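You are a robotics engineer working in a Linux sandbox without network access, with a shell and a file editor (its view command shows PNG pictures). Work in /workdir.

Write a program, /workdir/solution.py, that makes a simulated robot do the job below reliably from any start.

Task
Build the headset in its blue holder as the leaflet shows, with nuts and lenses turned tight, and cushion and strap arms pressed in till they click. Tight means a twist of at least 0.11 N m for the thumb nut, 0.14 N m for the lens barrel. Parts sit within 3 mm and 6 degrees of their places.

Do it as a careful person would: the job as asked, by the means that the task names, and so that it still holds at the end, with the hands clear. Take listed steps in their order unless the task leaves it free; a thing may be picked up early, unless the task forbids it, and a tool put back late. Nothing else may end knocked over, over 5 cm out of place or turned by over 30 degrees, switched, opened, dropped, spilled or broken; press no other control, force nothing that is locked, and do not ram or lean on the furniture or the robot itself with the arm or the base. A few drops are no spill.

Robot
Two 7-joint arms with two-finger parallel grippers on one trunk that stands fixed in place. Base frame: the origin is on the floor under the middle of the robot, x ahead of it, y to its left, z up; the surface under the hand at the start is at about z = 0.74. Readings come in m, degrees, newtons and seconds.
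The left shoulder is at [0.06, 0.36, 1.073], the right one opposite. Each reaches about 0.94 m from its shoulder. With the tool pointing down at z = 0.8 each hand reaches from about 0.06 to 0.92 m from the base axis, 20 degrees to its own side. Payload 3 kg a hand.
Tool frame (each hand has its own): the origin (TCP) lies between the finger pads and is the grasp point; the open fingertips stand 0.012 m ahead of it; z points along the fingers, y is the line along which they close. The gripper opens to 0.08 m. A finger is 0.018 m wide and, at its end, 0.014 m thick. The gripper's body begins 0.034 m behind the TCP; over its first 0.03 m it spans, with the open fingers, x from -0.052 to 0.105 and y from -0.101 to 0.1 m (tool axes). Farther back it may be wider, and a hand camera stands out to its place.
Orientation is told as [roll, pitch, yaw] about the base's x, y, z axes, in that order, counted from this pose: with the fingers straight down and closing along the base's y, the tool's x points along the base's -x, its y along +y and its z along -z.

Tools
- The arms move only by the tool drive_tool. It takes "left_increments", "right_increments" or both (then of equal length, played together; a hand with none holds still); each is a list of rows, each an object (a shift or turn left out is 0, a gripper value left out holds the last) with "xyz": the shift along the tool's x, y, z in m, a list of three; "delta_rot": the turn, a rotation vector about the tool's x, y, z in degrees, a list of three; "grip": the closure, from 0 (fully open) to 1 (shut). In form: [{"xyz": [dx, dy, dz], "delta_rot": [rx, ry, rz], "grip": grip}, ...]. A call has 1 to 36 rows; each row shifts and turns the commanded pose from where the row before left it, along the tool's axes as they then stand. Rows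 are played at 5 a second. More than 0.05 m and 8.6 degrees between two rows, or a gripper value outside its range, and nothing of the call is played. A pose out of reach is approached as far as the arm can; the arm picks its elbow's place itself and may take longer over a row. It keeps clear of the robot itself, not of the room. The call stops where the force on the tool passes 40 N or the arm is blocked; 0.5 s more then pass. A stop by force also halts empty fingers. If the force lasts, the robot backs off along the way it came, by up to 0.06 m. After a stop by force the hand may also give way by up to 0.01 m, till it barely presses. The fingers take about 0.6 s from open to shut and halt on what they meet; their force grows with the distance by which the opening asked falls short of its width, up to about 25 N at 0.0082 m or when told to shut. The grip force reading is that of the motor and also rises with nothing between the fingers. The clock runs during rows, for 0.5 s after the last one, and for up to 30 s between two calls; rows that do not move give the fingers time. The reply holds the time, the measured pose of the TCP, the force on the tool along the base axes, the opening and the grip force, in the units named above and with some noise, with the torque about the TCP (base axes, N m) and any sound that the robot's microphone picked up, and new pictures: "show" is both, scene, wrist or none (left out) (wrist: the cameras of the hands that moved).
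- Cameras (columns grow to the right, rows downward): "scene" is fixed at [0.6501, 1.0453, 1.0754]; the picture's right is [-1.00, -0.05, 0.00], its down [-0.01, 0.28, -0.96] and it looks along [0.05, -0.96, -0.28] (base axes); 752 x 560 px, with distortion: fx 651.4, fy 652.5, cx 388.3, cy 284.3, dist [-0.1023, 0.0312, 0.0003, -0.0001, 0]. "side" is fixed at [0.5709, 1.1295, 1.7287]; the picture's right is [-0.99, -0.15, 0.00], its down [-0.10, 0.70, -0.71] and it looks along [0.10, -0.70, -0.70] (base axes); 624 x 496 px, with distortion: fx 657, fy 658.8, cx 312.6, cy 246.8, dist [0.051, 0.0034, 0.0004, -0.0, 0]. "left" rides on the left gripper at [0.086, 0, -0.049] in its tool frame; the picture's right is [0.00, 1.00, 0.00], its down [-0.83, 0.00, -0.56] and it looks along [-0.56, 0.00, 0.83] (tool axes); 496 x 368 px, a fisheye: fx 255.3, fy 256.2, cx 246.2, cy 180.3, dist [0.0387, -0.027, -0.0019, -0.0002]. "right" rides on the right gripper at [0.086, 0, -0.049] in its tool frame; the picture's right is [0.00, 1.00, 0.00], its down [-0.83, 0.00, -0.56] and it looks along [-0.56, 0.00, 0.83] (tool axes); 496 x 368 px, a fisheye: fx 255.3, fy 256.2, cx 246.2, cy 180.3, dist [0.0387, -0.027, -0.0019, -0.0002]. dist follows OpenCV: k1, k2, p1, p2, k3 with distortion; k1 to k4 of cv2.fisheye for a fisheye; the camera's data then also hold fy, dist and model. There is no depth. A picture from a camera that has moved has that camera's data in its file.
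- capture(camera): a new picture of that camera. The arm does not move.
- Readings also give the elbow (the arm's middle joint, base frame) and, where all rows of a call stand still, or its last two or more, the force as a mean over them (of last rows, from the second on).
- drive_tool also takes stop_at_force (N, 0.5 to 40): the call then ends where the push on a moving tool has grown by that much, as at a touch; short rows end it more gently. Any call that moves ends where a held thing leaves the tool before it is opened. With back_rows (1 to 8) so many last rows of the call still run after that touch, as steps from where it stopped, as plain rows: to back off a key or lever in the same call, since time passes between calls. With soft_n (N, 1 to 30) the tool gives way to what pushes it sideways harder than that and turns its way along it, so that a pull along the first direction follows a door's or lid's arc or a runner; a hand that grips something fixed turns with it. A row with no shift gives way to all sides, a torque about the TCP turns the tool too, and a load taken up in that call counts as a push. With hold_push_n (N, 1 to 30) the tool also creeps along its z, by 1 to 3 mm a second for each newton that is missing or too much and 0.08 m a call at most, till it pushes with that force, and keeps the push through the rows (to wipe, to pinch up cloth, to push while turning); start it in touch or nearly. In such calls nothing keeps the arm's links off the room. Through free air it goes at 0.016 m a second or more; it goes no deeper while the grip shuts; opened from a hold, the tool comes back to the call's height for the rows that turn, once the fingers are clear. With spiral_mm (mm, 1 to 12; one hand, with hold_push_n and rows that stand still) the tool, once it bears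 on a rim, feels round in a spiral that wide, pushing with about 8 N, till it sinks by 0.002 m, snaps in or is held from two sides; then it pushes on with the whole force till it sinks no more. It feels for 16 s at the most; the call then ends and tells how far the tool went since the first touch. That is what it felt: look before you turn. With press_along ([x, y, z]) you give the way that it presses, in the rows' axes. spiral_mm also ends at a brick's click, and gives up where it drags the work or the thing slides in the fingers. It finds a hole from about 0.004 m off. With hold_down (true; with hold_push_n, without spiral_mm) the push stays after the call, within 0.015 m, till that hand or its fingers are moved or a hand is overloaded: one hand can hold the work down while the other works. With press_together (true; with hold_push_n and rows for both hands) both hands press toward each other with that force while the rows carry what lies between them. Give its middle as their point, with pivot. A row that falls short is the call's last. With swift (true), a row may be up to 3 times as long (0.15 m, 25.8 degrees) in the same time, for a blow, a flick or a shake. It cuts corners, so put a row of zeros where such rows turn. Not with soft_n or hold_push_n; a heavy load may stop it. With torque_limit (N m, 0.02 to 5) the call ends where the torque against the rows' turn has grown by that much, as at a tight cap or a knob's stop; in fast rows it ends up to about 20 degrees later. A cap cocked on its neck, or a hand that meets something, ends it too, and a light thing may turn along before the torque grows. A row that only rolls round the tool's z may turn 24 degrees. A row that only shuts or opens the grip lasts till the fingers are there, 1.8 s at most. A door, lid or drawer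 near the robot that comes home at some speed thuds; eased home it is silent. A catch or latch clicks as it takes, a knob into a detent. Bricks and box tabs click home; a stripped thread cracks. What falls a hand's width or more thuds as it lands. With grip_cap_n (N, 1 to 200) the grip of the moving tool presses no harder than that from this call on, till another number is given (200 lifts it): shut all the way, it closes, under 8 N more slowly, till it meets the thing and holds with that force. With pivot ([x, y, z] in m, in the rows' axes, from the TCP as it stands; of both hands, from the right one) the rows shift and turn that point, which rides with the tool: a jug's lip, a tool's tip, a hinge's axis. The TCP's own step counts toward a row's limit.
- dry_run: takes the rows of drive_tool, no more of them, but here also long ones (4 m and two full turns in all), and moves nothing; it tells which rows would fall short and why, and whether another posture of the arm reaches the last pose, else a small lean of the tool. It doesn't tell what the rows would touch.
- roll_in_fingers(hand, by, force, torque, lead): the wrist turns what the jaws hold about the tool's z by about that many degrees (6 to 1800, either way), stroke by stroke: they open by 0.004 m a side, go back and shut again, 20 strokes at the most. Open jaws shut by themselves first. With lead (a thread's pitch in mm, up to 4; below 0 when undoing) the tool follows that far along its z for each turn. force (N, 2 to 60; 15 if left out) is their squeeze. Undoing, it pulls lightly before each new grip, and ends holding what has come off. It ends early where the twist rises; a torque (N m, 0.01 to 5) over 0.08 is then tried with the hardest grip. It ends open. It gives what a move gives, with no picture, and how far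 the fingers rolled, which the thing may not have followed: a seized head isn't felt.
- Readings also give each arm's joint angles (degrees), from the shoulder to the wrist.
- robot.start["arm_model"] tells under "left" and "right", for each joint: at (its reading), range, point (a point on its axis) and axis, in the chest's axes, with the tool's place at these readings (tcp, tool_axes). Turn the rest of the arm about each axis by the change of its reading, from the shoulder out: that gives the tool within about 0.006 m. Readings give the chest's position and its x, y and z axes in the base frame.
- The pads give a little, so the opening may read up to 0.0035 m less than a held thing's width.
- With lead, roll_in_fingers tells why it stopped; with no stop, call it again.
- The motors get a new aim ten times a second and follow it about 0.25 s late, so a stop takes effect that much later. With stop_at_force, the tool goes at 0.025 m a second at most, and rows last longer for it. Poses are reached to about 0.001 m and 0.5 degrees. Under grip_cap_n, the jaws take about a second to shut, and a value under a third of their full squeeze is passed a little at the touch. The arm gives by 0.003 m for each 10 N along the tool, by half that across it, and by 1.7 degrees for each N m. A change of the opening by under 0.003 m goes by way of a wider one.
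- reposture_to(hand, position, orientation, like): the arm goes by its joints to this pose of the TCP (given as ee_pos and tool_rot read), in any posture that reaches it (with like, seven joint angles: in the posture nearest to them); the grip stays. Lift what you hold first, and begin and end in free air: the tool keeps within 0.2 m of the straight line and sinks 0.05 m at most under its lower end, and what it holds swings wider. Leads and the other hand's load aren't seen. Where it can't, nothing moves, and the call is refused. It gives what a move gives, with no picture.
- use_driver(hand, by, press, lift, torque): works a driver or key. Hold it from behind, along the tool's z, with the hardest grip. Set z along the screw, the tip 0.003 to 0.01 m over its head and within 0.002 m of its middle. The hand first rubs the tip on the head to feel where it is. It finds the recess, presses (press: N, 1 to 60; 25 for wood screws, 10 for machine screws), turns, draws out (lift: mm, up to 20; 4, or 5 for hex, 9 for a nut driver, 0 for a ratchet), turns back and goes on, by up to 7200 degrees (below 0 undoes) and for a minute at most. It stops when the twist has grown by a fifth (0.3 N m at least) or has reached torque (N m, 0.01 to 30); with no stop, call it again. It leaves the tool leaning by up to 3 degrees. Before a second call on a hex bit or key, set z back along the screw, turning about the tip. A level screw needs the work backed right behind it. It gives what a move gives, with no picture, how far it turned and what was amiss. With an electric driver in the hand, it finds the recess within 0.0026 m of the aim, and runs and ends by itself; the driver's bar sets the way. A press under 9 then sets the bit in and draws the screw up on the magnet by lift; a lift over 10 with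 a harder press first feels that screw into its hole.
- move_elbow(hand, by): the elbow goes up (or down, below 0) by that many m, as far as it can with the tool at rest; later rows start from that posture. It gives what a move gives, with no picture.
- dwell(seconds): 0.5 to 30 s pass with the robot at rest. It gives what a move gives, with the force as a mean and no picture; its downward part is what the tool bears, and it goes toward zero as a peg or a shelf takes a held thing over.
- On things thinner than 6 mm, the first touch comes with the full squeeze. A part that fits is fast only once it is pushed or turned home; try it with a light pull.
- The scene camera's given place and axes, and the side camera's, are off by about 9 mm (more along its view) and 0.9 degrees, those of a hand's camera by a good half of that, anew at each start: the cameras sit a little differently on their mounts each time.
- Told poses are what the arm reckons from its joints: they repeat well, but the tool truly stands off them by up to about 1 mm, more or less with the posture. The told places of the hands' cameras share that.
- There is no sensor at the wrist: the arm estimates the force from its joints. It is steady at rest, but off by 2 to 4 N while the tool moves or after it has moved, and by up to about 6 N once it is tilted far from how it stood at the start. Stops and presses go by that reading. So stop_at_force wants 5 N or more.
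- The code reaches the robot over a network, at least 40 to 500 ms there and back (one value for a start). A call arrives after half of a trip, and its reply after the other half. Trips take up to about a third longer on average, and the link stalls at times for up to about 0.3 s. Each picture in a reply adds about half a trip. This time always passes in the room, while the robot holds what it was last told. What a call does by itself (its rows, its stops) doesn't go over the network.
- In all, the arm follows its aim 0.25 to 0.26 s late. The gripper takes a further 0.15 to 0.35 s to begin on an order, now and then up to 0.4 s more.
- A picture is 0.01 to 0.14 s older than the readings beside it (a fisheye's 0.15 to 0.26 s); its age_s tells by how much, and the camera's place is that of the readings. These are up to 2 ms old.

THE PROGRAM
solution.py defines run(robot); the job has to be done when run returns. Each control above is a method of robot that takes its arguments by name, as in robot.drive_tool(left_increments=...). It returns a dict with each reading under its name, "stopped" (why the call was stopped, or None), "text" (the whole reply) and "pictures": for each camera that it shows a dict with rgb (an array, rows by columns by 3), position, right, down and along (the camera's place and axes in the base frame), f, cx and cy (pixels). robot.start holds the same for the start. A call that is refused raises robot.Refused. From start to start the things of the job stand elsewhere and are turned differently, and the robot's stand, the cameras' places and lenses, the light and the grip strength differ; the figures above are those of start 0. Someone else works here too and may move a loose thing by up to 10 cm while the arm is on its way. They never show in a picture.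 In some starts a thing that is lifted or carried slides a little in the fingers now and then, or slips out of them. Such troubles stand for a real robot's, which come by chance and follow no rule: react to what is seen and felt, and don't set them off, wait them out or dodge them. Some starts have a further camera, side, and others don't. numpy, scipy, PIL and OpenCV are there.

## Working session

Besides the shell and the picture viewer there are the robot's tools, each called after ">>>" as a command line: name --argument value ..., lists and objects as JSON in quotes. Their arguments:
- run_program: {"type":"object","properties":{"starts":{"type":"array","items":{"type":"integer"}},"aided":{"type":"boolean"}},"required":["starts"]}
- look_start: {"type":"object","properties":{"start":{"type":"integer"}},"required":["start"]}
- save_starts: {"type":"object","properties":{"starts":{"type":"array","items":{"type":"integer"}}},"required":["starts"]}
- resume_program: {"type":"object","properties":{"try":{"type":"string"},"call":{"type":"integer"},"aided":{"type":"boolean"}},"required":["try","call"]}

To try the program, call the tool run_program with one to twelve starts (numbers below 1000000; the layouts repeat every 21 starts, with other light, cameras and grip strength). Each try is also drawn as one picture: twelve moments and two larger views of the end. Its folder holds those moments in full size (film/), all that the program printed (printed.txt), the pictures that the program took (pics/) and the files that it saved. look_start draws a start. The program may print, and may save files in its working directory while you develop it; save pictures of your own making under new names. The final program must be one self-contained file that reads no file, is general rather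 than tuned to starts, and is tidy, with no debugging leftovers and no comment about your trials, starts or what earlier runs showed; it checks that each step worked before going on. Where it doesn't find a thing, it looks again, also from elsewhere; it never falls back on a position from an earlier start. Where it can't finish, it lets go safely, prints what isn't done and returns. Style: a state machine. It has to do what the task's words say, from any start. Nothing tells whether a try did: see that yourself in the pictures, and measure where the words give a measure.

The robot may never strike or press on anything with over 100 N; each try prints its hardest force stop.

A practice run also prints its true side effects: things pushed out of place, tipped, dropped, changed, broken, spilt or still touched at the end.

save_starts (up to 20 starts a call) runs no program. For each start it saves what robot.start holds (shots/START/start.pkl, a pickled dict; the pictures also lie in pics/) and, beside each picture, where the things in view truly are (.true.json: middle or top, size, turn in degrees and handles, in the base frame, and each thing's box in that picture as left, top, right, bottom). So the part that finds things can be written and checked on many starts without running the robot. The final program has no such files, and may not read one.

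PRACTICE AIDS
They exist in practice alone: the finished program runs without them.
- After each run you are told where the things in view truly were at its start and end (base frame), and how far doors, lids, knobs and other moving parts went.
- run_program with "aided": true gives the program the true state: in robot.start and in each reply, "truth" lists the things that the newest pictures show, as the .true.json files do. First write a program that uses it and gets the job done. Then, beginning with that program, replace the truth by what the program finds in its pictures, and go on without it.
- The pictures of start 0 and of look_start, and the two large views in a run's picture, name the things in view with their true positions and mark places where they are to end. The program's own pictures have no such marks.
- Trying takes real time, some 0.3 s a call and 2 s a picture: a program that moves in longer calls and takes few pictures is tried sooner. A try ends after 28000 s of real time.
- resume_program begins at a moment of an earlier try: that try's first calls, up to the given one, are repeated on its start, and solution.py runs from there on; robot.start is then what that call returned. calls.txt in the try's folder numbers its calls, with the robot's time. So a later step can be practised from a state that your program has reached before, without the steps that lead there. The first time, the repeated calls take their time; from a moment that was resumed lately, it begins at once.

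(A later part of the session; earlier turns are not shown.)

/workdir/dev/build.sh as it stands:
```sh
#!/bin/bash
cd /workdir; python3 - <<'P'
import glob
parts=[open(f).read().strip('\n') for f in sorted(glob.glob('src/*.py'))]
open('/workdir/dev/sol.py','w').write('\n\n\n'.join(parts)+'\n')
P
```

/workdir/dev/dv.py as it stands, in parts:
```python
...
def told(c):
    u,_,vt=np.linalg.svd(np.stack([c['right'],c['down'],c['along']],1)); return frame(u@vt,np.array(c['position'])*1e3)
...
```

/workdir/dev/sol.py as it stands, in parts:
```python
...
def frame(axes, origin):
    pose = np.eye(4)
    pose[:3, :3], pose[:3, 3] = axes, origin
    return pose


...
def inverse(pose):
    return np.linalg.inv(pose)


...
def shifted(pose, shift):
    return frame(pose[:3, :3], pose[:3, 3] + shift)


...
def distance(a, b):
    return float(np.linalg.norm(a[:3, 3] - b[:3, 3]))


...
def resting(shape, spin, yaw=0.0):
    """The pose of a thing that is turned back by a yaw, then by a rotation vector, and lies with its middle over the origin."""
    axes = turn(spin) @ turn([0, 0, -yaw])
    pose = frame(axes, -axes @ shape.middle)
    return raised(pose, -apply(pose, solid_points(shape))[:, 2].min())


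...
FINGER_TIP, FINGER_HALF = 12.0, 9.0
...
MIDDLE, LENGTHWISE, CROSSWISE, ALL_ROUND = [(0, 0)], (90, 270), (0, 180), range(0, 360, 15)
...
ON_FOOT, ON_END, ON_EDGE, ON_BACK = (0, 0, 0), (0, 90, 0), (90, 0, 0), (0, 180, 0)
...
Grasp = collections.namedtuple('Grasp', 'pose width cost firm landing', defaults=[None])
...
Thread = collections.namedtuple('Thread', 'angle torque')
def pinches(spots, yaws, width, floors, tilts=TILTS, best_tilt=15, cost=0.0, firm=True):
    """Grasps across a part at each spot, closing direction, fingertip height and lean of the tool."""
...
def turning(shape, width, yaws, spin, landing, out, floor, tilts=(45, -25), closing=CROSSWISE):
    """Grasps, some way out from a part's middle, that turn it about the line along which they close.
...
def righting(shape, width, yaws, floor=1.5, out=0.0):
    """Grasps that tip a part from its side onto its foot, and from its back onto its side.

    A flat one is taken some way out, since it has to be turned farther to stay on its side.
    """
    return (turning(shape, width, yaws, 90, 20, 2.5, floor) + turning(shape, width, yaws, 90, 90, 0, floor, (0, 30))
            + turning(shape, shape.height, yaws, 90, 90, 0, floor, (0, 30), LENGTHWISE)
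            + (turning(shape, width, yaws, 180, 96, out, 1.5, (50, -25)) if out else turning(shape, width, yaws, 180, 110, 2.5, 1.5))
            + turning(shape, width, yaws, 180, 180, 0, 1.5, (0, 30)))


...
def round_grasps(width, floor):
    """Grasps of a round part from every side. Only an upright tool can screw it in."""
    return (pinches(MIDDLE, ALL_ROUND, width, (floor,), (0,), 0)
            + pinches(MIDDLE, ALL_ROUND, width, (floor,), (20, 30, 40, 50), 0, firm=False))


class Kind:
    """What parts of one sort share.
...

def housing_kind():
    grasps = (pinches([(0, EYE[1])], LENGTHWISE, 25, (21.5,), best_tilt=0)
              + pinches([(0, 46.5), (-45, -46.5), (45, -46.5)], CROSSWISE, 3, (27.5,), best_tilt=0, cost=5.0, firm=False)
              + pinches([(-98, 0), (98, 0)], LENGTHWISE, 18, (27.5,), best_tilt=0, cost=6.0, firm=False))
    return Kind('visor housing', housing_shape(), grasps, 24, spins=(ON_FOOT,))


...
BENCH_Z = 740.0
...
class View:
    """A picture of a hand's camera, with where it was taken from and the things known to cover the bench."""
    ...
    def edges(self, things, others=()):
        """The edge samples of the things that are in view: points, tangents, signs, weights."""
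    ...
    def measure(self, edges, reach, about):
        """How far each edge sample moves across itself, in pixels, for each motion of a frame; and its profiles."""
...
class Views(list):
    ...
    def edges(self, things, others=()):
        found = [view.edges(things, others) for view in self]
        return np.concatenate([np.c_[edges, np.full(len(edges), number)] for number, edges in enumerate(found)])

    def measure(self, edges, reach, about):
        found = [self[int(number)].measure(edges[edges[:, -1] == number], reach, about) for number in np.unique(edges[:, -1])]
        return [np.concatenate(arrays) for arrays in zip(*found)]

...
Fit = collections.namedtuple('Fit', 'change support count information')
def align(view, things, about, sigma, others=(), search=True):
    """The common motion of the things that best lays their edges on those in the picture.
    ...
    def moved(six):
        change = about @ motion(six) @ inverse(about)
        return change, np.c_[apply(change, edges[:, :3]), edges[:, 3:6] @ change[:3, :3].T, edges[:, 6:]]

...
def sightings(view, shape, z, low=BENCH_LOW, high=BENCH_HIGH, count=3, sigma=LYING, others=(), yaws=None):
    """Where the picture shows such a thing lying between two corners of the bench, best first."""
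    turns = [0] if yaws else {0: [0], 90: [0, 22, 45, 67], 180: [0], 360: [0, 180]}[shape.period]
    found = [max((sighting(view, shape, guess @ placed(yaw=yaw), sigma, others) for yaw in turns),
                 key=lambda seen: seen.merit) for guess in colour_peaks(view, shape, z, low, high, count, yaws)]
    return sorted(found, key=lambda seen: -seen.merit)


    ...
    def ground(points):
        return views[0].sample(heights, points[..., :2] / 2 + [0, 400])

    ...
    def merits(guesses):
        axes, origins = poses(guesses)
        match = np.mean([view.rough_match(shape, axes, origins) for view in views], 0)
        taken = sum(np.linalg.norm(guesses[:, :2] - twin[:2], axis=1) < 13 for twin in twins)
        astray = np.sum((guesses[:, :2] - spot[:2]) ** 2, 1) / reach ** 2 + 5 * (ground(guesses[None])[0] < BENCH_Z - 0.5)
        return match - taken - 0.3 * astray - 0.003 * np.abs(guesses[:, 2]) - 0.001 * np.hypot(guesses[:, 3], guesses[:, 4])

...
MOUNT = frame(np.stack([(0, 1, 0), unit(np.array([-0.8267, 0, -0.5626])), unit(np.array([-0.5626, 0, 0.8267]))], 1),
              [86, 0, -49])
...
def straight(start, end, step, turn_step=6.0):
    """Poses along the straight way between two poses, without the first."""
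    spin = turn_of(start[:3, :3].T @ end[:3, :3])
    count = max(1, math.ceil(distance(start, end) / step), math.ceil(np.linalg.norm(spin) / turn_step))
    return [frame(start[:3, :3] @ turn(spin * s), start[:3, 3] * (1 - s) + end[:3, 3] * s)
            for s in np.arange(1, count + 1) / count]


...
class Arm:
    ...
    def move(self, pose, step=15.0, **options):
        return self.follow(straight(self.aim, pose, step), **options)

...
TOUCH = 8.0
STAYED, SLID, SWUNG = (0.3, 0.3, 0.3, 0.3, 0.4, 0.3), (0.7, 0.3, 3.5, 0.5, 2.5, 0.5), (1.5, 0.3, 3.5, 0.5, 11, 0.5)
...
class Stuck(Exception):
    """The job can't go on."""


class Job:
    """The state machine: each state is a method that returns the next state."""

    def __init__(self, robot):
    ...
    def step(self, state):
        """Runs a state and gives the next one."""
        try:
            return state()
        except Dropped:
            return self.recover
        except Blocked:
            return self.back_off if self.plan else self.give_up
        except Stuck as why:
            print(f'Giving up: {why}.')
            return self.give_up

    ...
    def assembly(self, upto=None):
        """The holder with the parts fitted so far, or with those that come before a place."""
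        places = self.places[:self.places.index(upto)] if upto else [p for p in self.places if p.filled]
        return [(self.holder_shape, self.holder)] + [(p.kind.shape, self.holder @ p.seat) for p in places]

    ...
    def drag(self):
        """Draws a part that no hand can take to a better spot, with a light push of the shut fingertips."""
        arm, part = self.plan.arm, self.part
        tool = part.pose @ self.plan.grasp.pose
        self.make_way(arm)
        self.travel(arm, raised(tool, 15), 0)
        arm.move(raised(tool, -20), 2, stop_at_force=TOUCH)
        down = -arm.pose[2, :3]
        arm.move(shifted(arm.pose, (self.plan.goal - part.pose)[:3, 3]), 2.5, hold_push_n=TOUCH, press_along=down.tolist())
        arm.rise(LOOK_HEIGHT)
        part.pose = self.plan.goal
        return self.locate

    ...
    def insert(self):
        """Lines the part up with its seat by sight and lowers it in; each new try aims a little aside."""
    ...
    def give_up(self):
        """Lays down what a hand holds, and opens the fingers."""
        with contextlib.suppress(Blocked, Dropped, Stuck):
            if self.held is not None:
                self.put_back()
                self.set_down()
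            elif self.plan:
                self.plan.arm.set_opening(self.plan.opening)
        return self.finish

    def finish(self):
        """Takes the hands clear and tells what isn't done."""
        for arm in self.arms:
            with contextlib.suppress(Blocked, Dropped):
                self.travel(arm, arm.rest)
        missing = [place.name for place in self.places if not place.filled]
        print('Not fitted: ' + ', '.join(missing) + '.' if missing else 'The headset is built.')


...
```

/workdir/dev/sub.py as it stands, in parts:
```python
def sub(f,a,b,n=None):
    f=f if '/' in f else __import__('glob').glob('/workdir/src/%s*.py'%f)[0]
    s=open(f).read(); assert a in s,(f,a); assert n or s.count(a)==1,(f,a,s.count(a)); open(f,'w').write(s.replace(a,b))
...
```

```bash
cd /workdir && awk 'length>125' dev/sol.py | wc -l; awk 'length>120' dev/sol.py | wc -l; python3 -m pyflakes dev/sol.py 2>&1 | head; python3 - <<'P'
import ast,re
src=open('/workdir/dev/sol.py').read(); t=ast.parse(src)
names=[]
for n in ast.walk(t):
    if isinstance(n,(ast.FunctionDef,ast.ClassDef)): names.append(n.name)
for n in t.body:
    if isinstance(n,ast.Assign):
        for x in ast.walk(n.targets[0]):
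            if isinstance(x,ast.Name): names.append(x.id)
    if isinstance(n,(ast.Import,ast.ImportFrom)): names+=[a.asname or a.name for a in n.names]
for n in set(names):
    if len(re.findall(r'\b'+n+r'\b',src))<2: print('unused',n)
for f in ast.walk(t):
    if isinstance(f,ast.FunctionDef):
        st={x.id for x in ast.walk(f) if isinstance(x,ast.Name) and isinstance(x.ctx,ast.Store)}|{a.arg for a in f.args.args}
        ld={x.id for x in ast.walk(f) if isinstance(x,ast.Name) and isinstance(x.ctx,ast.Load)}
        u=st-ld-{'_','self'}
        if u: print('local unused',f.name,u)
attrs={x.attr for x in ast.walk(t) if isinstance(x,ast.Attribute) and isinstance(x.ctx,ast.Store)}-{x.attr for x in ast.walk(t) if isinstance(x,ast.Attribute) and isinstance(x.ctx,ast.Load)}
print('attrs',attrs)
P
grep -n "#" dev/sol.py | grep -v "# ------" | cut -c1-150
```

```text
5
21
python3.13: No module named pyflakes
attrs set()
292:# The headset's frame: x runs along it, y from the nose to the brow, z up from the bench.
529:# The tool's pose in a part's frame, the width between the pads, what speaks against the grasp, and
530:# whether it is firm enough to fit the part with or only serves to move it. One for a part that has
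531:# tipped over has a landing: the pose on the bench in which to let go, so that the part falls back.
533:# How many degrees a thread takes to come home, and the twist in N m that proves it tight.
754:# Colours as logarithms of brightness, red to green and blue to green, all against the bench's:
755:# where the colour lies when it is dull, where when it glares, and how far it scatters.
1407:# An arm with a grasp, how wide its fingers come, and what speaks against it.
1409:# A hold that takes a part to a goal, which is its seat or a free spot on the way there.
1692:    # What is where.
1749:    # Getting about.
1836:    # The states that find things.
1926:    # The states that move a part.
2077:    # The states that fit a part.
2250:    # The states after a mishap, and the last ones.
```

```bash
cd /workdir && awk 'length>120 {print FILENAME":"FNR":"$0}' src/*.py
```

```text
src/20_shape.py:79:        self.box = np.array([[*corners.min(0), bottom], [*corners.max(0), self.height]]) + [[-self.BORDER], [self.BORDER]]
src/20_shape.py:157:    """The pose of a thing that is turned back by a yaw, then by a rotation vector, and lies with its middle over the origin."""
src/35_parts.py:35:        grasps += pinches(spots, [yaw + way * skew for yaw in yaws for way in (-1, 1)], (width + 2 * FINGER_HALF * s) / c,
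src/35_parts.py:62:            + (turning(shape, width, yaws, 180, 96, out, 1.5, (50, -25)) if out else turning(shape, width, yaws, 180, 110, 2.5, 1.5))
src/35_parts.py:74:    return [Grasp(inverse(resting(shape, ON_EDGE)) @ grasp.pose, grasp.width, grasp.cost, False, resting(shape, [61, 0, 0]))
src/35_parts.py:180:              + pinches([(0, 46.5), (-45, -46.5), (45, -46.5)], CROSSWISE, 3, (27.5,), best_tilt=0, cost=5.0, firm=False)
src/35_parts.py:187:    return Kind('thumb nut', shape, round_grasps(16, 9.4) + righting(shape, 16, ALL_ROUND), 17, 5.0, Thread(2250, 0.135))
src/40_vision.py:193:        found = [self[int(number)].measure(edges[edges[:, -1] == number], reach, about) for number in np.unique(edges[:, -1])]
src/40_vision.py:262:    information = information[:6, :6] - np.outer(information[:6, 6], information[6, :6]) / (information[6, 6] + prior[6])
src/40_vision.py:344:        cv2.fillPoly(heights, [np.rint(ring[:, :2] / 2 + [0, 400]).astype(np.int32) for ring in rings], rings[0][:, 2].max())
src/40_vision.py:373:        astray = np.sum((guesses[:, :2] - spot[:2]) ** 2, 1) / reach ** 2 + 5 * (ground(guesses[None])[0] < BENCH_Z - 0.5)
src/40_vision.py:374:        return match - taken - 0.3 * astray - 0.003 * np.abs(guesses[:, 2]) - 0.001 * np.hypot(guesses[:, 3], guesses[:, 4])
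src/40_vision.py:419:    merit, pose = max(((merit * colour, pose) for (merit, pose), colour in zip(seen, colours)), key=lambda sight: sight[0])
src/50_arm.py:188:        return View(picture, frame(told.as_matrix() @ MOUNT[:3, :3].T, self.pose[:3, 3]), self.mount, self.width, self.covers)
src/50_arm.py:207:            fit = max((align(view, [(shape, pose)], pose, doubt * k) for k in {share, 0.15}), key=lambda fit: fit.support)
src/50_arm.py:209:                weight = np.linalg.inv(np.linalg.inv(fit.information + 1e-3 * np.eye(6)) + wobble) * fit.support ** 2 * 2
src/70_job.py:71:                for merit, pose in sightings(view, kind.shape, BENCH_Z, low, high, wanted + 2) if len(sure) < wanted else ():
src/70_job.py:77:            gaps = {part: 15 if part.pose is None else distance(part.pose, pose) for part in unmatched if part.kind is kind}
src/70_job.py:99:        stayed, slid, swung = (align(view, [(shape, pose)], about, sigma, self.assembly()) for sigma in (STAYED, SLID, SWUNG))
src/70_job.py:139:        across = [pose for a, b in itertools.pairwise(way) for pose in straight(a, b, 45 if self.held is None else 25, 8.2)]
src/70_job.py:383:        arm.move(shifted(arm.pose, (self.plan.goal - part.pose)[:3, 3]), 2.5, hold_push_n=TOUCH, press_along=down.tolist())
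```

```bash
cd /workdir && rm -rf src_063 && cp -r src src_063 && python3 - <<'P'
import sys; sys.path.insert(0,'dev')
from sub import *
sub('20','''        self.box = np.array([[*corners.min(0), bottom], [*corners.max(0), self.height]]) + [[-self.BORDER], [self.BORDER]]
''','''        self.box = np.array([np.r_[corners.min(0), bottom] - self.BORDER,
                             np.r_[corners.max(0), self.height] + self.BORDER])
''')
sub('20','''"""The pose of a thing that is turned back by a yaw, then by a rotation vector, and lies with its middle over the origin."""''',
 '''"""The pose of a thing turned back by a yaw, then by a rotation vector, lying with its middle over the origin."""''')
sub('35','''        grasps += pinches(spots, [yaw + way * skew for yaw in yaws for way in (-1, 1)], (width + 2 * FINGER_HALF * s) / c,
                          (floor,), (0, 20, 40, 50), cost=20 + skew / 5, firm=False)
''','''        slants = [yaw + way * skew for yaw in yaws for way in (-1, 1)]
        grasps += pinches(spots, slants, (width + 2 * FINGER_HALF * s) / c, (floor,), (0, 20, 40, 50),
                          cost=20 + skew / 5, firm=False)
''')
sub('35','''    return (turning(shape, width, yaws, 90, 20, 2.5, floor) + turning(shape, width, yaws, 90, 90, 0, floor, (0, 30))
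''','''    from_back = (96, out, 1.5, (50, -25)) if out else (110, 2.5, 1.5)
    return (turning(shape, width, yaws, 90, 20, 2.5, floor) + turning(shape, width, yaws, 90, 90, 0, floor, (0, 30))
''')
sub('35','''            + (turning(shape, width, yaws, 180, 96, out, 1.5, (50, -25)) if out else turning(shape, width, yaws, 180, 110, 2.5, 1.5))
            + turning(shape, width, yaws, 180, 180, 0, 1.5, (0, 30)))''','''            + turning(shape, width, yaws, 180, *from_back) + turning(shape, width, yaws, 180, 180, 0, 1.5, (0, 30)))''')
sub('35','''    return [Grasp(inverse(resting(shape, ON_EDGE)) @ grasp.pose, grasp.width, grasp.cost, False, resting(shape, [61, 0, 0]))
''','''    lies, lands = resting(shape, ON_EDGE), resting(shape, [61, 0, 0])
    return [Grasp(inverse(lies) @ grasp.pose, grasp.width, grasp.cost, False, lands)
''')
sub('35','''              + pinches([(0, 46.5), (-45, -46.5), (45, -46.5)], CROSSWISE, 3, (27.5,), best_tilt=0, cost=5.0, firm=False)
''','''              + pinches(on_walls, CROSSWISE, 3, (27.5,), best_tilt=0, cost=5.0, firm=False)
''')
sub('35','''def housing_kind():
''','''def housing_kind():
    on_walls = (0, 46.5), (-45, -46.5), (45, -46.5)
''')
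sub('35','''    return Kind('thumb nut', shape, round_grasps(16, 9.4) + righting(shape, 16, ALL_ROUND), 17, 5.0, Thread(2250, 0.135))
''','''    grasps = round_grasps(16, 9.4) + righting(shape, 16, ALL_ROUND)
    return Kind('thumb nut', shape, grasps, 17, 5.0, Thread(2250, 0.135))
''')
sub('40','''        found = [self[int(number)].measure(edges[edges[:, -1] == number], reach, about) for number in np.unique(edges[:, -1])]
''','''        numbers = edges[:, -1].astype(int)
        found = [self[number].measure(edges[numbers == number], reach, about) for number in np.unique(numbers)]
''')
sub('40','''    information = information[:6, :6] - np.outer(information[:6, 6], information[6, :6]) / (information[6, 6] + prior[6])
    return Fit(moved(six)[0], support, len(now), information)
''','''    shared = np.outer(information[:6, 6], information[6, :6]) / (information[6, 6] + prior[6])
    return Fit(moved(six)[0], support, len(now), information[:6, :6] - shared)
''')
sub('40','''        cv2.fillPoly(heights, [np.rint(ring[:, :2] / 2 + [0, 400]).astype(np.int32) for ring in rings], rings[0][:, 2].max())
''','''        cells = [np.rint(ring[:, :2] / 2 + [0, 400]).astype(np.int32) for ring in rings]
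        cv2.fillPoly(heights, cells, rings[0][:, 2].max())
''')
sub('40','''        astray = np.sum((guesses[:, :2] - spot[:2]) ** 2, 1) / reach ** 2 + 5 * (ground(guesses[None])[0] < BENCH_Z - 0.5)
        return match - taken - 0.3 * astray - 0.003 * np.abs(guesses[:, 2]) - 0.001 * np.hypot(guesses[:, 3], guesses[:, 4])
''','''        astray = np.sum((guesses[:, :2] - spot[:2]) ** 2, 1) / reach ** 2
        off_bench = ground(guesses[None])[0] < BENCH_Z - 0.5
        awry = 0.003 * np.abs(guesses[:, 2]) + 0.001 * np.hypot(guesses[:, 3], guesses[:, 4])
        return match - taken - 0.3 * astray - 1.5 * off_bench - awry
''')
sub('40','''    merit, pose = max(((merit * colour, pose) for (merit, pose), colour in zip(seen, colours)), key=lambda sight: sight[0])
''','''    merits = np.multiply([sight.merit for sight in seen], colours)
    merit, pose = merits.max(), seen[merits.argmax()].pose
''')
sub('50','''        return View(picture, frame(told.as_matrix() @ MOUNT[:3, :3].T, self.pose[:3, 3]), self.mount, self.width, self.covers)
''','''        tool = frame(told.as_matrix() @ MOUNT[:3, :3].T, self.pose[:3, 3])
        return View(picture, tool, self.mount, self.width, self.covers)
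''')
sub('50','''            fit = max((align(view, [(shape, pose)], pose, doubt * k) for k in {share, 0.15}), key=lambda fit: fit.support)
''','''            fits = (align(view, [(shape, pose)], pose, doubt * scale) for scale in {share, 0.15})
            fit = max(fits, key=lambda fit: fit.support)
''')
sub('50','''                weight = np.linalg.inv(np.linalg.inv(fit.information + 1e-3 * np.eye(6)) + wobble) * fit.support ** 2 * 2
''','''                weight = inverse(inverse(fit.information + 1e-3 * np.eye(6)) + wobble) * fit.support ** 2 * 2
''')
sub('70','''                for merit, pose in sightings(view, kind.shape, BENCH_Z, low, high, wanted + 2) if len(sure) < wanted else ():
''','''                if len(sure) >= wanted:
                    break
                for merit, pose in sightings(view, kind.shape, BENCH_Z, low, high, wanted + 2):
''')
sub('70','''            gaps = {part: 15 if part.pose is None else distance(part.pose, pose) for part in unmatched if part.kind is kind}
''','''            gaps = {part: 15 if part.pose is None else distance(part.pose, pose)
                    for part in unmatched if part.kind is kind}
''')
sub('70','''        stayed, slid, swung = (align(view, [(shape, pose)], about, sigma, self.assembly()) for sigma in (STAYED, SLID, SWUNG))
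''','''        stayed, slid, swung = (align(view, [(shape, pose)], about, sigma, self.assembly())
                               for sigma in (STAYED, SLID, SWUNG))
''')
sub('70','''        across = [pose for a, b in itertools.pairwise(way) for pose in straight(a, b, 45 if self.held is None else 25, 8.2)]
''','''        stride = 45 if self.held is None else 25
        across = [pose for a, b in itertools.pairwise(way) for pose in straight(a, b, stride, 8.2)]
''')
sub('70','''        down = -arm.pose[2, :3]
        arm.move(shifted(arm.pose, (self.plan.goal - part.pose)[:3, 3]), 2.5, hold_push_n=TOUCH, press_along=down.tolist())
''','''        way, down = (self.plan.goal - part.pose)[:3, 3], -arm.pose[2, :3]
        arm.move(shifted(arm.pose, way), 2.5, hold_push_n=TOUCH, press_along=down.tolist())
''')
sub('70','''    """The job can't go on."""

''','''    """The job can't go on."""


TROUBLES = Stuck, ValueError, cv2.error

''')
sub('70','except Stuck as why:','except TROUBLES as why:')
sub('70','contextlib.suppress(Blocked, Dropped, Stuck)','contextlib.suppress(Blocked, Dropped, *TROUBLES)')
sub('70','contextlib.suppress(Blocked, Dropped):','contextlib.suppress(Blocked, Dropped, *TROUBLES):')
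P
dev/build.sh; awk 'length>120' dev/sol.py | wc -l; python3 dev/tt.py 54_1011:12 54_1014:24,8; cd dev; python3 plantest.py 0 1; sed -n 10,24p ../src/70_job.py; cat ../src/30_models.py | sed -n 1,225p | grep -n '"""\|#' | cut -c1-140
```

```text
0
54_1011:12 carrier  r65  m 0.55 d [-0. -1. -1.] tilt 11/11 yaw -67/-66  15s
54_1014:24 screen   r33  m 0.55 d [ 0.  1. -1.] tilt 14/13 yaw -125/145  14s
54_1014:8 module   r21  m 0.42 d [ 0.  1. -1.] tilt 64/64 yaw 89/-1  9s
0 y100 nut:L30/2>(610,-70) arm:R0/4>(650,-350) bar:R0/0>(630,-10) bar:R0/0>(590,-110) 11s
1 y0 arm:L0/4>(610,-90) car:L19/4>(770,230) scr:L10/2>(610,210) hou:R10/4>(690,210) bar:L0/3 12s
FACING_ROBOT = (-120, -60)
OUTLOOKS = (630, 420), (845, 350), (600, 140)


class Stuck(Exception):
    """The job can't go on."""


TROUBLES = Stuck, ValueError, cv2.error


class Job:
    """The state machine: each state is a method that returns the next state."""

    def __init__(self, robot):
1:# The headset's frame: x runs along it, y from the nose to the brow, z up from the bench.
15:    """The front cover with its studs and camera pockets, alone or added to a shape."""
33:    """The blue holder with the front cover between its posts."""
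201:    """The leaflet as it is seen, from the middle of its foot."""
215:    """The room that the leaflet and its stand take up, in the plane of the sheet."""
222:    """What lies beyond the edges of the bench, in the holder's frame."""
```

```bash
cd /workdir; ls; wc dev/sol.py; cat dev/try.sh; cat solution.py | head -30
```

```text
dev
pics
runs
shots
solution.py
src
src_031
src_035
src_039
src_063
start0
v
  2313  14146 113646 dev/sol.py
#!/bin/bash
# try.sh 'resume' 'until expr' [patch module]
cd /workdir; dev/build.sh
cat > solution.py <<P
import sys; sys.path.insert(0,'/workdir/dev')
import harness
${3:+import $3}
def run(robot): harness.main(robot,resume=${1:-None},until=lambda job,state:${2:-False},patch=${3:+$3.patch or }None)
P
import sys; sys.path.insert(0,'/workdir/dev')
import harness

def run(robot): harness.main(robot,resume=('061_start1012',789),until=lambda job,state:False,patch=None)
```

```bash
cd /workdir; dev/try.sh None False; cat solution.py; sed -n 1,420p dev/sol.py
```

```text
import sys; sys.path.insert(0,'/workdir/dev')
import harness

def run(robot): harness.main(robot,resume=None,until=lambda job,state:False,patch=None)
"""Builds the headset in its holder with two arms and their hand cameras.

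The parts are found and lined up by laying the edges of their models on the pictures. A state machine
(Job) takes the places in the order of the leaflet: it fetches a part, lowers it into its seat, screws
or clicks it home where that is needed, and looks whether it sits there before it goes on.

Lengths are in millimetres and angles in degrees. A pose is a 4 x 4 matrix.
"""
import collections
import contextlib
import functools
import itertools
import math

import cv2
import numpy as np
from scipy import ndimage, optimize, spatial, special
from scipy.spatial.transform import Rotation
from scipy.stats import qmc


# ---------------------------------------------------------------- geometry

def placed(x=0.0, y=0.0, z=0.0, yaw=0.0):
    """An upright pose."""
    c, s = math.cos(math.radians(yaw)), math.sin(math.radians(yaw))
    return np.array([[c, -s, 0, x], [s, c, 0, y], [0, 0, 1, z], [0, 0, 0, 1.0]])


def frame(axes, origin):
    pose = np.eye(4)
    pose[:3, :3], pose[:3, 3] = axes, origin
    return pose


def turn(vector):
    """The rotation matrix of a rotation vector in degrees."""
    return cv2.Rodrigues(np.radians(np.asarray(vector, float)))[0]


def turn_of(axes):
    return Rotation.from_matrix(axes[:3, :3]).as_rotvec(degrees=True)


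def motion(six):
    """A pose from a shift and a rotation vector."""
    return frame(turn(six[3:]), six[:3])


def six_of(pose):
    return np.r_[pose[:3, 3], turn_of(pose)]


def inverse(pose):
    return np.linalg.inv(pose)


def apply(pose, points):
    return np.asarray(points, float) @ pose[:3, :3].T + pose[:3, 3]


def shifted(pose, shift):
    return frame(pose[:3, :3], pose[:3, 3] + shift)


def raised(pose, height):
    return shifted(pose, [0, 0, height])


def levelled(pose, z):
    return placed(*pose[:2, 3], z, yaw_of(pose))


def yaw_of(pose):
    return math.degrees(math.atan2(pose[1, 0] - pose[0, 1], pose[0, 0] + pose[1, 1]))


def tilt_of(pose):
    return math.degrees(math.acos(min(1.0, max(-1.0, pose[2, 2]))))


def wrap(angle, period=360.0):
    return (angle + period / 2) % period - period / 2


def unit(vector):
    return vector / np.maximum(np.linalg.norm(vector, axis=-1, keepdims=True), 1e-9)


def distance(a, b):
    return float(np.linalg.norm(a[:3, 3] - b[:3, 3]))


def rectangle(u, v, length, width):
    return np.array([[1, -1], [1, 1], [-1, 1], [-1, -1]]) * [length / 2, width / 2] + [u, v]


def circle(u, v, radius, sides=24):
    angles = np.arange(sides) * 2 * np.pi / sides
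    return np.c_[u + radius * np.cos(angles), v + radius * np.sin(angles)]


def mirrored(half):
    """A closed outline from its right half, given from front to back."""
    half = np.array(half, float)
    return np.r_[half, half[::-1] * [-1, 1]]


def inset(outline, by):
    along = unit(np.roll(outline, -1, 0) - outline)
    inward = np.c_[-along[:, 1], along[:, 0]]
    both = inward + np.roll(inward, 1, 0)
    return outline + by * both / np.sum(both * inward, 1, keepdims=True)


# ---------------------------------------------------------------- models of things

UP, UNDER, NOWHERE = (0, 0, 1), (0, 0, -1), (0, 0, 0)


class Shape:
    """A rigid thing in its own frame: upright prisms, and the edges a camera sees of them.

    An edge's sign is 1 where the thing's side of it is the brighter, -1 where it is the
    darker and 0 where that depends on the light.
    """

    BORDER = 40.0

    def __init__(self, spacing, period=360, cell=0.5):
        """spacing lies between edge samples; after a turn by the period (0: any) it is the same."""
        self.spacing, self.period, self.cell = spacing, period, cell
        self.samples, self.prisms, self.swatches, self.body = [], [], {}, {}

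    def line(self, a, b, sign=0, weight=1.0, seen=NOWHERE, unseen=NOWHERE, bulge=0.0):
        """A straight edge that counts while one face looks toward the camera and another away.

        With a bulge it is the right-hand outline of a rod of that radius.
        """
        a, b = np.array(a, float), np.array(b, float)
        length = np.linalg.norm(b - a)
        margin = 1.0 if length > 9 else 0.0
        count = max(1, round((length - 2 * margin) / self.spacing)) if weight else 0
        for s in margin + (np.arange(count) + 0.5) / max(count, 1) * (length - 2 * margin):
            self.samples.append([*(a + (b - a) * s / length), *((b - a) / length), sign, weight, *seen, *unseen, bulge])

    def mark(self, outline, z, sign=0, weight=1.0, face=UP):
        """A level outline, with the thing on the left of its way."""
        for a, b in zip(outline, np.roll(outline, -1, 0)):
            self.line([*a, z], [*b, z], sign, weight, face)

    def walls(self, outline, low, high, sign=0, top=1.0, crease=0.5, sides=0.5, foot=0.5):
        """The edges of upright walls, weighted by kind; a crease is a top edge over a wall in view."""
        ends = np.roll(outline, -1, 0)
        along = unit(ends - outline)
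        outward = np.c_[along[:, 1], -along[:, 0], np.zeros(len(along))]
        for a, b, before, face in zip(outline, ends, np.roll(outward, 1, 0), outward):
            self.line([*a, high], [*b, high], sign, top, UP, face)
            self.line([*a, high], [*b, high], 1, crease, UP, -face)
            self.line([*a, low], [*b, low], min(sign, 0), foot, face)
            self.line([*a, low], [*a, high], min(sign, 0), sides, before, face)
            self.line([*a, high], [*a, low], min(sign, 0), sides, face, before)
            self.line([*b, high], [*a, high], min(sign, 0), foot, face, UP)
            self.line([*b, low], [*a, low], min(sign, 0), foot, UNDER, face)

    def prism(self, outline, low, high, holes=(), **edges):
        """A solid with the edges of its outer walls."""
        self.bulk(outline, low, high, holes)
        self.walls(outline, low, high, **edges)

    def bulk(self, outline, low, high, holes=()):
        """A solid that hides and obstructs."""
        self.prisms.append((low, high, outline, holes))

    def swatch(self, colour, points, z):
        """Places where the thing shows a known colour from above."""
        self.swatches.setdefault(colour, []).extend((u, v, z) for u, v in points)

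    def body_colour(self, colour, points, z):
        """Places inside a thing whose sides and back have another colour than its top."""
        self.body = {colour: [(u, v, z) for u, v in points]}

    def finish(self):
        table = np.array(self.samples)
        self.points, self.tangents = table[:, :3], table[:, 3:6]
        self.signs, self.weights = table[:, 6], table[:, 7]
        self.faces = table[:, 8:14].reshape(-1, 2, 3)
        self.bulges = table[:, 14:15]
        corners = np.concatenate([outline for _, _, outline, _ in self.prisms])
        self.height = max(high for _, high, _, _ in self.prisms)
        self.radius = float(np.linalg.norm(corners, axis=1).max())
        self.origin = corners.min(0) - self.BORDER
        bottom = min(low for low, _, _, _ in self.prisms)
        self.box = np.array([np.r_[corners.min(0), bottom] - self.BORDER,
                             np.r_[corners.max(0), self.height] + self.BORDER])
        self.middle = self.box.mean(0)
        self.extent = float(np.linalg.norm(np.abs(self.box).max(0) - self.BORDER)) + self.BORDER
        size = np.ceil((corners.max(0) + self.BORDER - self.origin) / self.cell).astype(int)
        layers = {}
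        for low, high, outline, holes in self.prisms:
            mask = np.zeros(4 * size[::-1], np.uint8)
            for ring, value in [(outline, 255)] + [(hole, 0) for hole in holes]:
                cells = np.round((ring - self.origin) / self.cell * 4 - 0.5).astype(np.int32)
                cv2.fillPoly(mask, [cells], value)
            mask = cv2.resize(mask, tuple(size), interpolation=cv2.INTER_AREA) > 160
            layers[low, high] = layers.get((low, high), False) | mask
        self.layers = []
        for (low, high), mask in layers.items():
            outside, inside = ndimage.distance_transform_edt(~mask), ndimage.distance_transform_edt(mask)
            field = np.where(mask, 0.5 - inside, outside - 0.5) * self.cell
            self.layers.append((low, high, field.astype(np.float32).T))
        return self

    def clearance(self, points):
        """How far points in the thing's frame are from it; negative inside, BORDER at most."""
        size = self.layers[0][2].shape
        cells = np.floor((points[..., :2] - self.origin) / self.cell).astype(int)
        i, j = np.clip(cells[..., 0], 0, size[0] - 1), np.clip(cells[..., 1], 0, size[1] - 1)
        least = np.full(points.shape[:-1], self.BORDER)
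        for low, high, field in self.layers:
            across = field[i, j]
            over = np.maximum(points[..., 2] - high, low - points[..., 2])
            gap = np.hypot(np.maximum(across, 0), np.maximum(over, 0))
            least = np.minimum(least, gap + np.minimum(np.maximum(across, over), 0))
        return least

    def hides(self, points, eye):
        """Which points, in the thing's frame, it hides from the eye."""
        way = unit(eye - points)
        hidden = np.zeros(len(points), bool)
        nearest = np.clip(-np.sum(points * way, 1), 0, None)
        near = np.linalg.norm(points + way * nearest[:, None], axis=1) < self.radius + self.height
        index = np.flatnonzero(near)
        reach = np.linalg.norm(eye - points[index], axis=1)
        gone = np.full(len(index), 1.0)
        for _ in range(40):
            if not len(index):
                break
            gap = self.clearance(points[index] + way[index] * gone[:, None])
            hidden[index[gap < -0.3]] = True
            gone = gone + np.maximum(gap, 1.0)
            going = (gap >= -0.3) & (gone < reach)
            index, gone, reach = index[going], gone[going], reach[going]
        return hidden


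def grid(u, v, length, width, columns, rows):
    us = np.linspace(-length / 2, length / 2, columns) if columns > 1 else [0]
    vs = np.linspace(-width / 2, width / 2, rows) if rows > 1 else [0]
    return [(u + a, v + b) for a in us for b in vs]


def around(outline, count):
    """Points spread evenly along a closed outline."""
    ring = np.r_[outline, outline[:1]]
    run = np.r_[0, np.cumsum(np.linalg.norm(np.diff(ring, axis=0), axis=1))]
    at = (np.arange(count) + 0.5) / count * run[-1]
    return np.c_[np.interp(at, run, ring[:, 0]), np.interp(at, run, ring[:, 1])]


@functools.cache
def solid_points(shape):
    """Points along the edges of a thing's solids."""
    points = []
    for low, high, outline, _ in shape.prisms:
        length = np.linalg.norm(np.roll(outline, -1, 0) - outline, axis=1).sum()
        ring = np.r_[outline[::max(1, len(outline) // 8)], around(outline, math.ceil(length / 6))]
        points += [np.c_[ring, np.full(len(ring), z)] for z in (low, high)]
    return np.concatenate(points)


def resting(shape, spin, yaw=0.0):
    """The pose of a thing turned back by a yaw, then by a rotation vector, lying with its middle over the origin."""
    axes = turn(spin) @ turn([0, 0, -yaw])
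    pose = frame(axes, -axes @ shape.middle)
    return raised(pose, -apply(pose, solid_points(shape))[:, 2].min())


def room(points, things, radii=0.0, enough=Shape.BORDER):
    """The least distance from points or balls to any of the things, up to what is enough."""
    radii = np.broadcast_to(radii, len(points))
    least, low, high = min(enough, Shape.BORDER - radii.max()), points.min(0), points.max(0)
    for shape, pose in things:
        if math.dist(pose[:3, 3], np.clip(pose[:3, 3], low, high)) < shape.extent:
            local = (points - pose[:3, 3]) @ pose[:3, :3]
            slack = (Shape.BORDER - least - radii)[:, None]
            near = np.all((local > shape.box[0] + slack) & (local < shape.box[1] - slack), 1)
            if near.any():
                least = min(least, float((shape.clearance(local[near]) - radii[near]).min()))
    return least


# The headset's frame: x runs along it, y from the nose to the brow, z up from the bench.
STUD = 73.0
EYE = (32.0, 7.0)
PLATE = 6.0
POCKET = (47.0, -33.5)
BAY = 39.0
SOCKET = 99.5
BROW = [(62.4 + 29.6 * math.sin(a), -18.4 - 29.6 * math.cos(a)) for a in np.radians(np.arange(0, 91, 22.5))]
BROW += [(u, -v) for u, v in BROW[::-1]]
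VISOR = mirrored([(5, -28), (12, -32), (20, -44), (28, -48)] + BROW)
BARE = dict(crease=0, sides=0, foot=0)


def cover_shape(shape=None):
    """The front cover with its studs and camera pockets, alone or added to a shape."""
    shape = shape or Shape(4.0)
    shape.bulk(VISOR, 6, 21, [inset(VISOR, 3)])
    shape.mark(VISOR, 21, 1)
    shape.mark(inset(VISOR, 3)[::-1], 21, 1, 0.6)
    shape.bulk(VISOR, 6, 11)
    for side in (-1, 1):
        shape.prism(rectangle(side * STUD, 5, 9.6, 41.6), 11, 15, sign=1, top=0.4, crease=0.4, sides=0, foot=0)
        shape.prism(circle(side * STUD, 0, 2.5, 12), 15, 55, top=0, crease=0, sides=0.4, foot=0)
        shape.bulk(circle(side * STUD, 0, 2.5, 12), 15, 60)
        shape.mark(circle(side * POCKET[0], POCKET[1], 5, 12), 11.2, -1, 2.0)
        shape.bulk(rectangle(side * POCKET[0], POCKET[1], 21.2, 21.2), 11, 16.5,
                   [rectangle(side * POCKET[0], POCKET[1], 17, 17)])
    shape.swatch('white', grid(0, 10, 110, 30, 5, 2), 11)
    return shape.finish()


def holder_shape():
    """The blue holder with the front cover between its posts."""
    shape = Shape(4.0)
    plate = rectangle(0, 0, 235.4, 135.4)
    shape.prism(plate, 0, 6, top=0.6, **BARE)
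    for side, (u, v) in itertools.product((-1, 1), ((50, -54.6), (50, 54.6), (98.6, 0))):
        shape.prism(circle(side * u, v, 6.1, 12), 6, 15.5, sign=-1, crease=0)
    shape.swatch('blue', around(inset(plate, 4), 28), 6)
    shape.swatch('blue', [(0, -40), (0, -46), (0, -52), (-8, -46), (8, -46)], 6)
    return cover_shape(shape)


def camera_shape():
    shape = Shape(1.5, 90)
    shape.prism(rectangle(0, 0, 15.4, 15.4), 0, 15.5, sides=1.0, foot=0.6)
    shape.mark(rectangle(0, 0, 9.2, 9.2), 16.2, -1)
    shape.mark(circle(0, 0, 4.9, 18)[::-1], -0.1, -1, 1.3, UNDER)
    shape.swatch('orange', around(rectangle(0, 0, 12.5, 12.5), 8), 15.5)
    shape.swatch('bench', circle(0, 0, 24, 8), 0)
    return shape.finish()


def board_shape():
    shape = Shape(3.0)
    shape.prism(rectangle(0, 0, 160, 56), 0, 2, crease=0, sides=0, foot=1.0)
    shape.prism(rectangle(0, 0, 16, 32), 2, 12.5, top=0.3, **BARE)
    for u, length, width in (-BAY, 49, 37), (BAY, 41, 41):
        bay = rectangle(u, 0, length, width)
        shape.prism(inset(bay, -2), 2, 5.5, [bay], sign=-1, top=0.4, crease=0, sides=0, foot=0.4)
        shape.walls(bay[::-1], 2, 5.5, sign=-1, top=0.4, crease=0, sides=0, foot=0.4)
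    for side in (-1, 1):
        shape.mark(circle(side * STUD, -PLATE, 5.1, 12), 2, 1, 2.0)
    shape.swatch('green', grid(-BAY, 0, 36, 22, 4, 3) + grid(BAY, 0, 26, 26, 3, 3) + grid(0, 15, 146, 0, 2, 1), 2)
    shape.swatch('bench', around(rectangle(0, 0, 172, 68), 16), 0)
    return shape.finish()


def battery_shape():
    shape = Shape(2.5, 180)
    shape.prism(rectangle(0, 0, 47, 35), 0, 9.4)
    for side in (-1, 1):
        shape.line((side * 17, -17, 9.4), (side * 17, 17, 9.4))
        shape.swatch('brass', grid(side * 20.3, 0, 0, 26, 1, 4), 9.4)
    shape.swatch('label', grid(0, 0, 26, 26, 2, 3), 9.4)
    shape.body_colour('label', around(rectangle(0, 0, 41, 29), 16), 4.5)
    return shape.finish()


def fan_shape():
    shape = Shape(2.5, 90)
    outline = mirrored([(18, -19.6), (19.6, -18), (19.6, 18), (18, 19.6)])
    shape.prism(outline, 0, 9, sign=-1, top=0, crease=0, foot=1.0)
    shape.walls(outline, 0, 9, **BARE)
    shape.mark(circle(0, 0, 7.8, 16), 9, 1, 2.5)
    shape.swatch('dark', grid(0, 0, 32, 32, 4, 4), 9)
    shape.swatch('bench', around(rectangle(0, 0, 60, 60), 12), 0)
    return shape.finish()


def carrier_shape():
    shape = Shape(3.0)
    shape.prism(rectangle(0, 0, 160, 55.6), 11, 14, crease=0.7, sides=0, foot=0.3)
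    for side in (-1, 1):
        shape.bulk(rectangle(side * STUD, 0, 14, 44), 0, 11)
        shape.mark(rectangle(side * STUD, 0, 14, 44)[::-1], 0, weight=0.5, face=UNDER)
        shape.mark(circle(side * STUD, -PLATE, 3.5, 12)[::-1], 0, -1, 2.0, UNDER)
        bay = rectangle(side * EYE[0], EYE[1] - PLATE, 44.8, 44.8)
        shape.prism(inset(bay, -2.5), 14, 17.5, [bay], sign=-1, top=0, crease=0, sides=0, foot=0.3)
        shape.walls(bay[::-1], 14, 17.5, sign=-1, top=0, crease=0, sides=0, foot=0.6)
        shape.mark(circle(side * STUD, -PLATE, 3.5, 12), 14, -1, 2.0)
        shape.swatch('grey', grid(side * EYE[0], 0, 30, 30, 3, 3) + grid(side * 69, 12, 10, 18, 2, 2), 14)
    shape.swatch('bench', around(rectangle(0, 0, 184, 80), 16), 0)
    return shape.finish()


def screen_shape():
    shape = Shape(2.5, 90)
    shape.prism(rectangle(0, 0, 44, 44), 0, 9, top=0.4, crease=0.4)
    shape.mark(rectangle(0, 0, 40.5, 40.5), 9, -1)
    shape.swatch('navy', grid(0, 0, 32, 32, 4, 4), 9)
    shape.body_colour('label', around(rectangle(0, 0, 39, 39), 16), 4.5)
    shape.swatch('bench', around(rectangle(0, 0, 64, 64), 8), 0)
    return shape.finish()


def housing_shape():
    shape = Shape(3.5)
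    eyes = [circle(side * EYE[0], EYE[1], 21.3) for side in (-1, 1)]
    shape.prism(VISOR, 0, 34, [inset(VISOR, 2.7)], sign=1, sides=0.3, foot=0.1)
    shape.walls(inset(VISOR, 2.7)[::-1], 25.9, 34, sign=1, crease=0.3, sides=0)
    shape.bulk(VISOR, 22, 25.5, eyes)
    for side, eye in zip((-1, 1), eyes):
        shape.prism(circle(side * EYE[0], EYE[1], 23.8), 25.5, 31.3, [eye], top=0.4, crease=0.4, sides=0, foot=0)
        shape.mark(eye[::-1], 31.3, 0, 0.5)
        shape.mark(circle(side * STUD, 0, 3.5, 8), 26.2, -1, 2.0)
        slot = rectangle(side * SOCKET, 0, 9, 18.5)
        shape.prism(rectangle(side * SOCKET, 0, 15.8, 25.1), 12, 31.8, [slot], sign=1, sides=0.3, foot=0.2)
```

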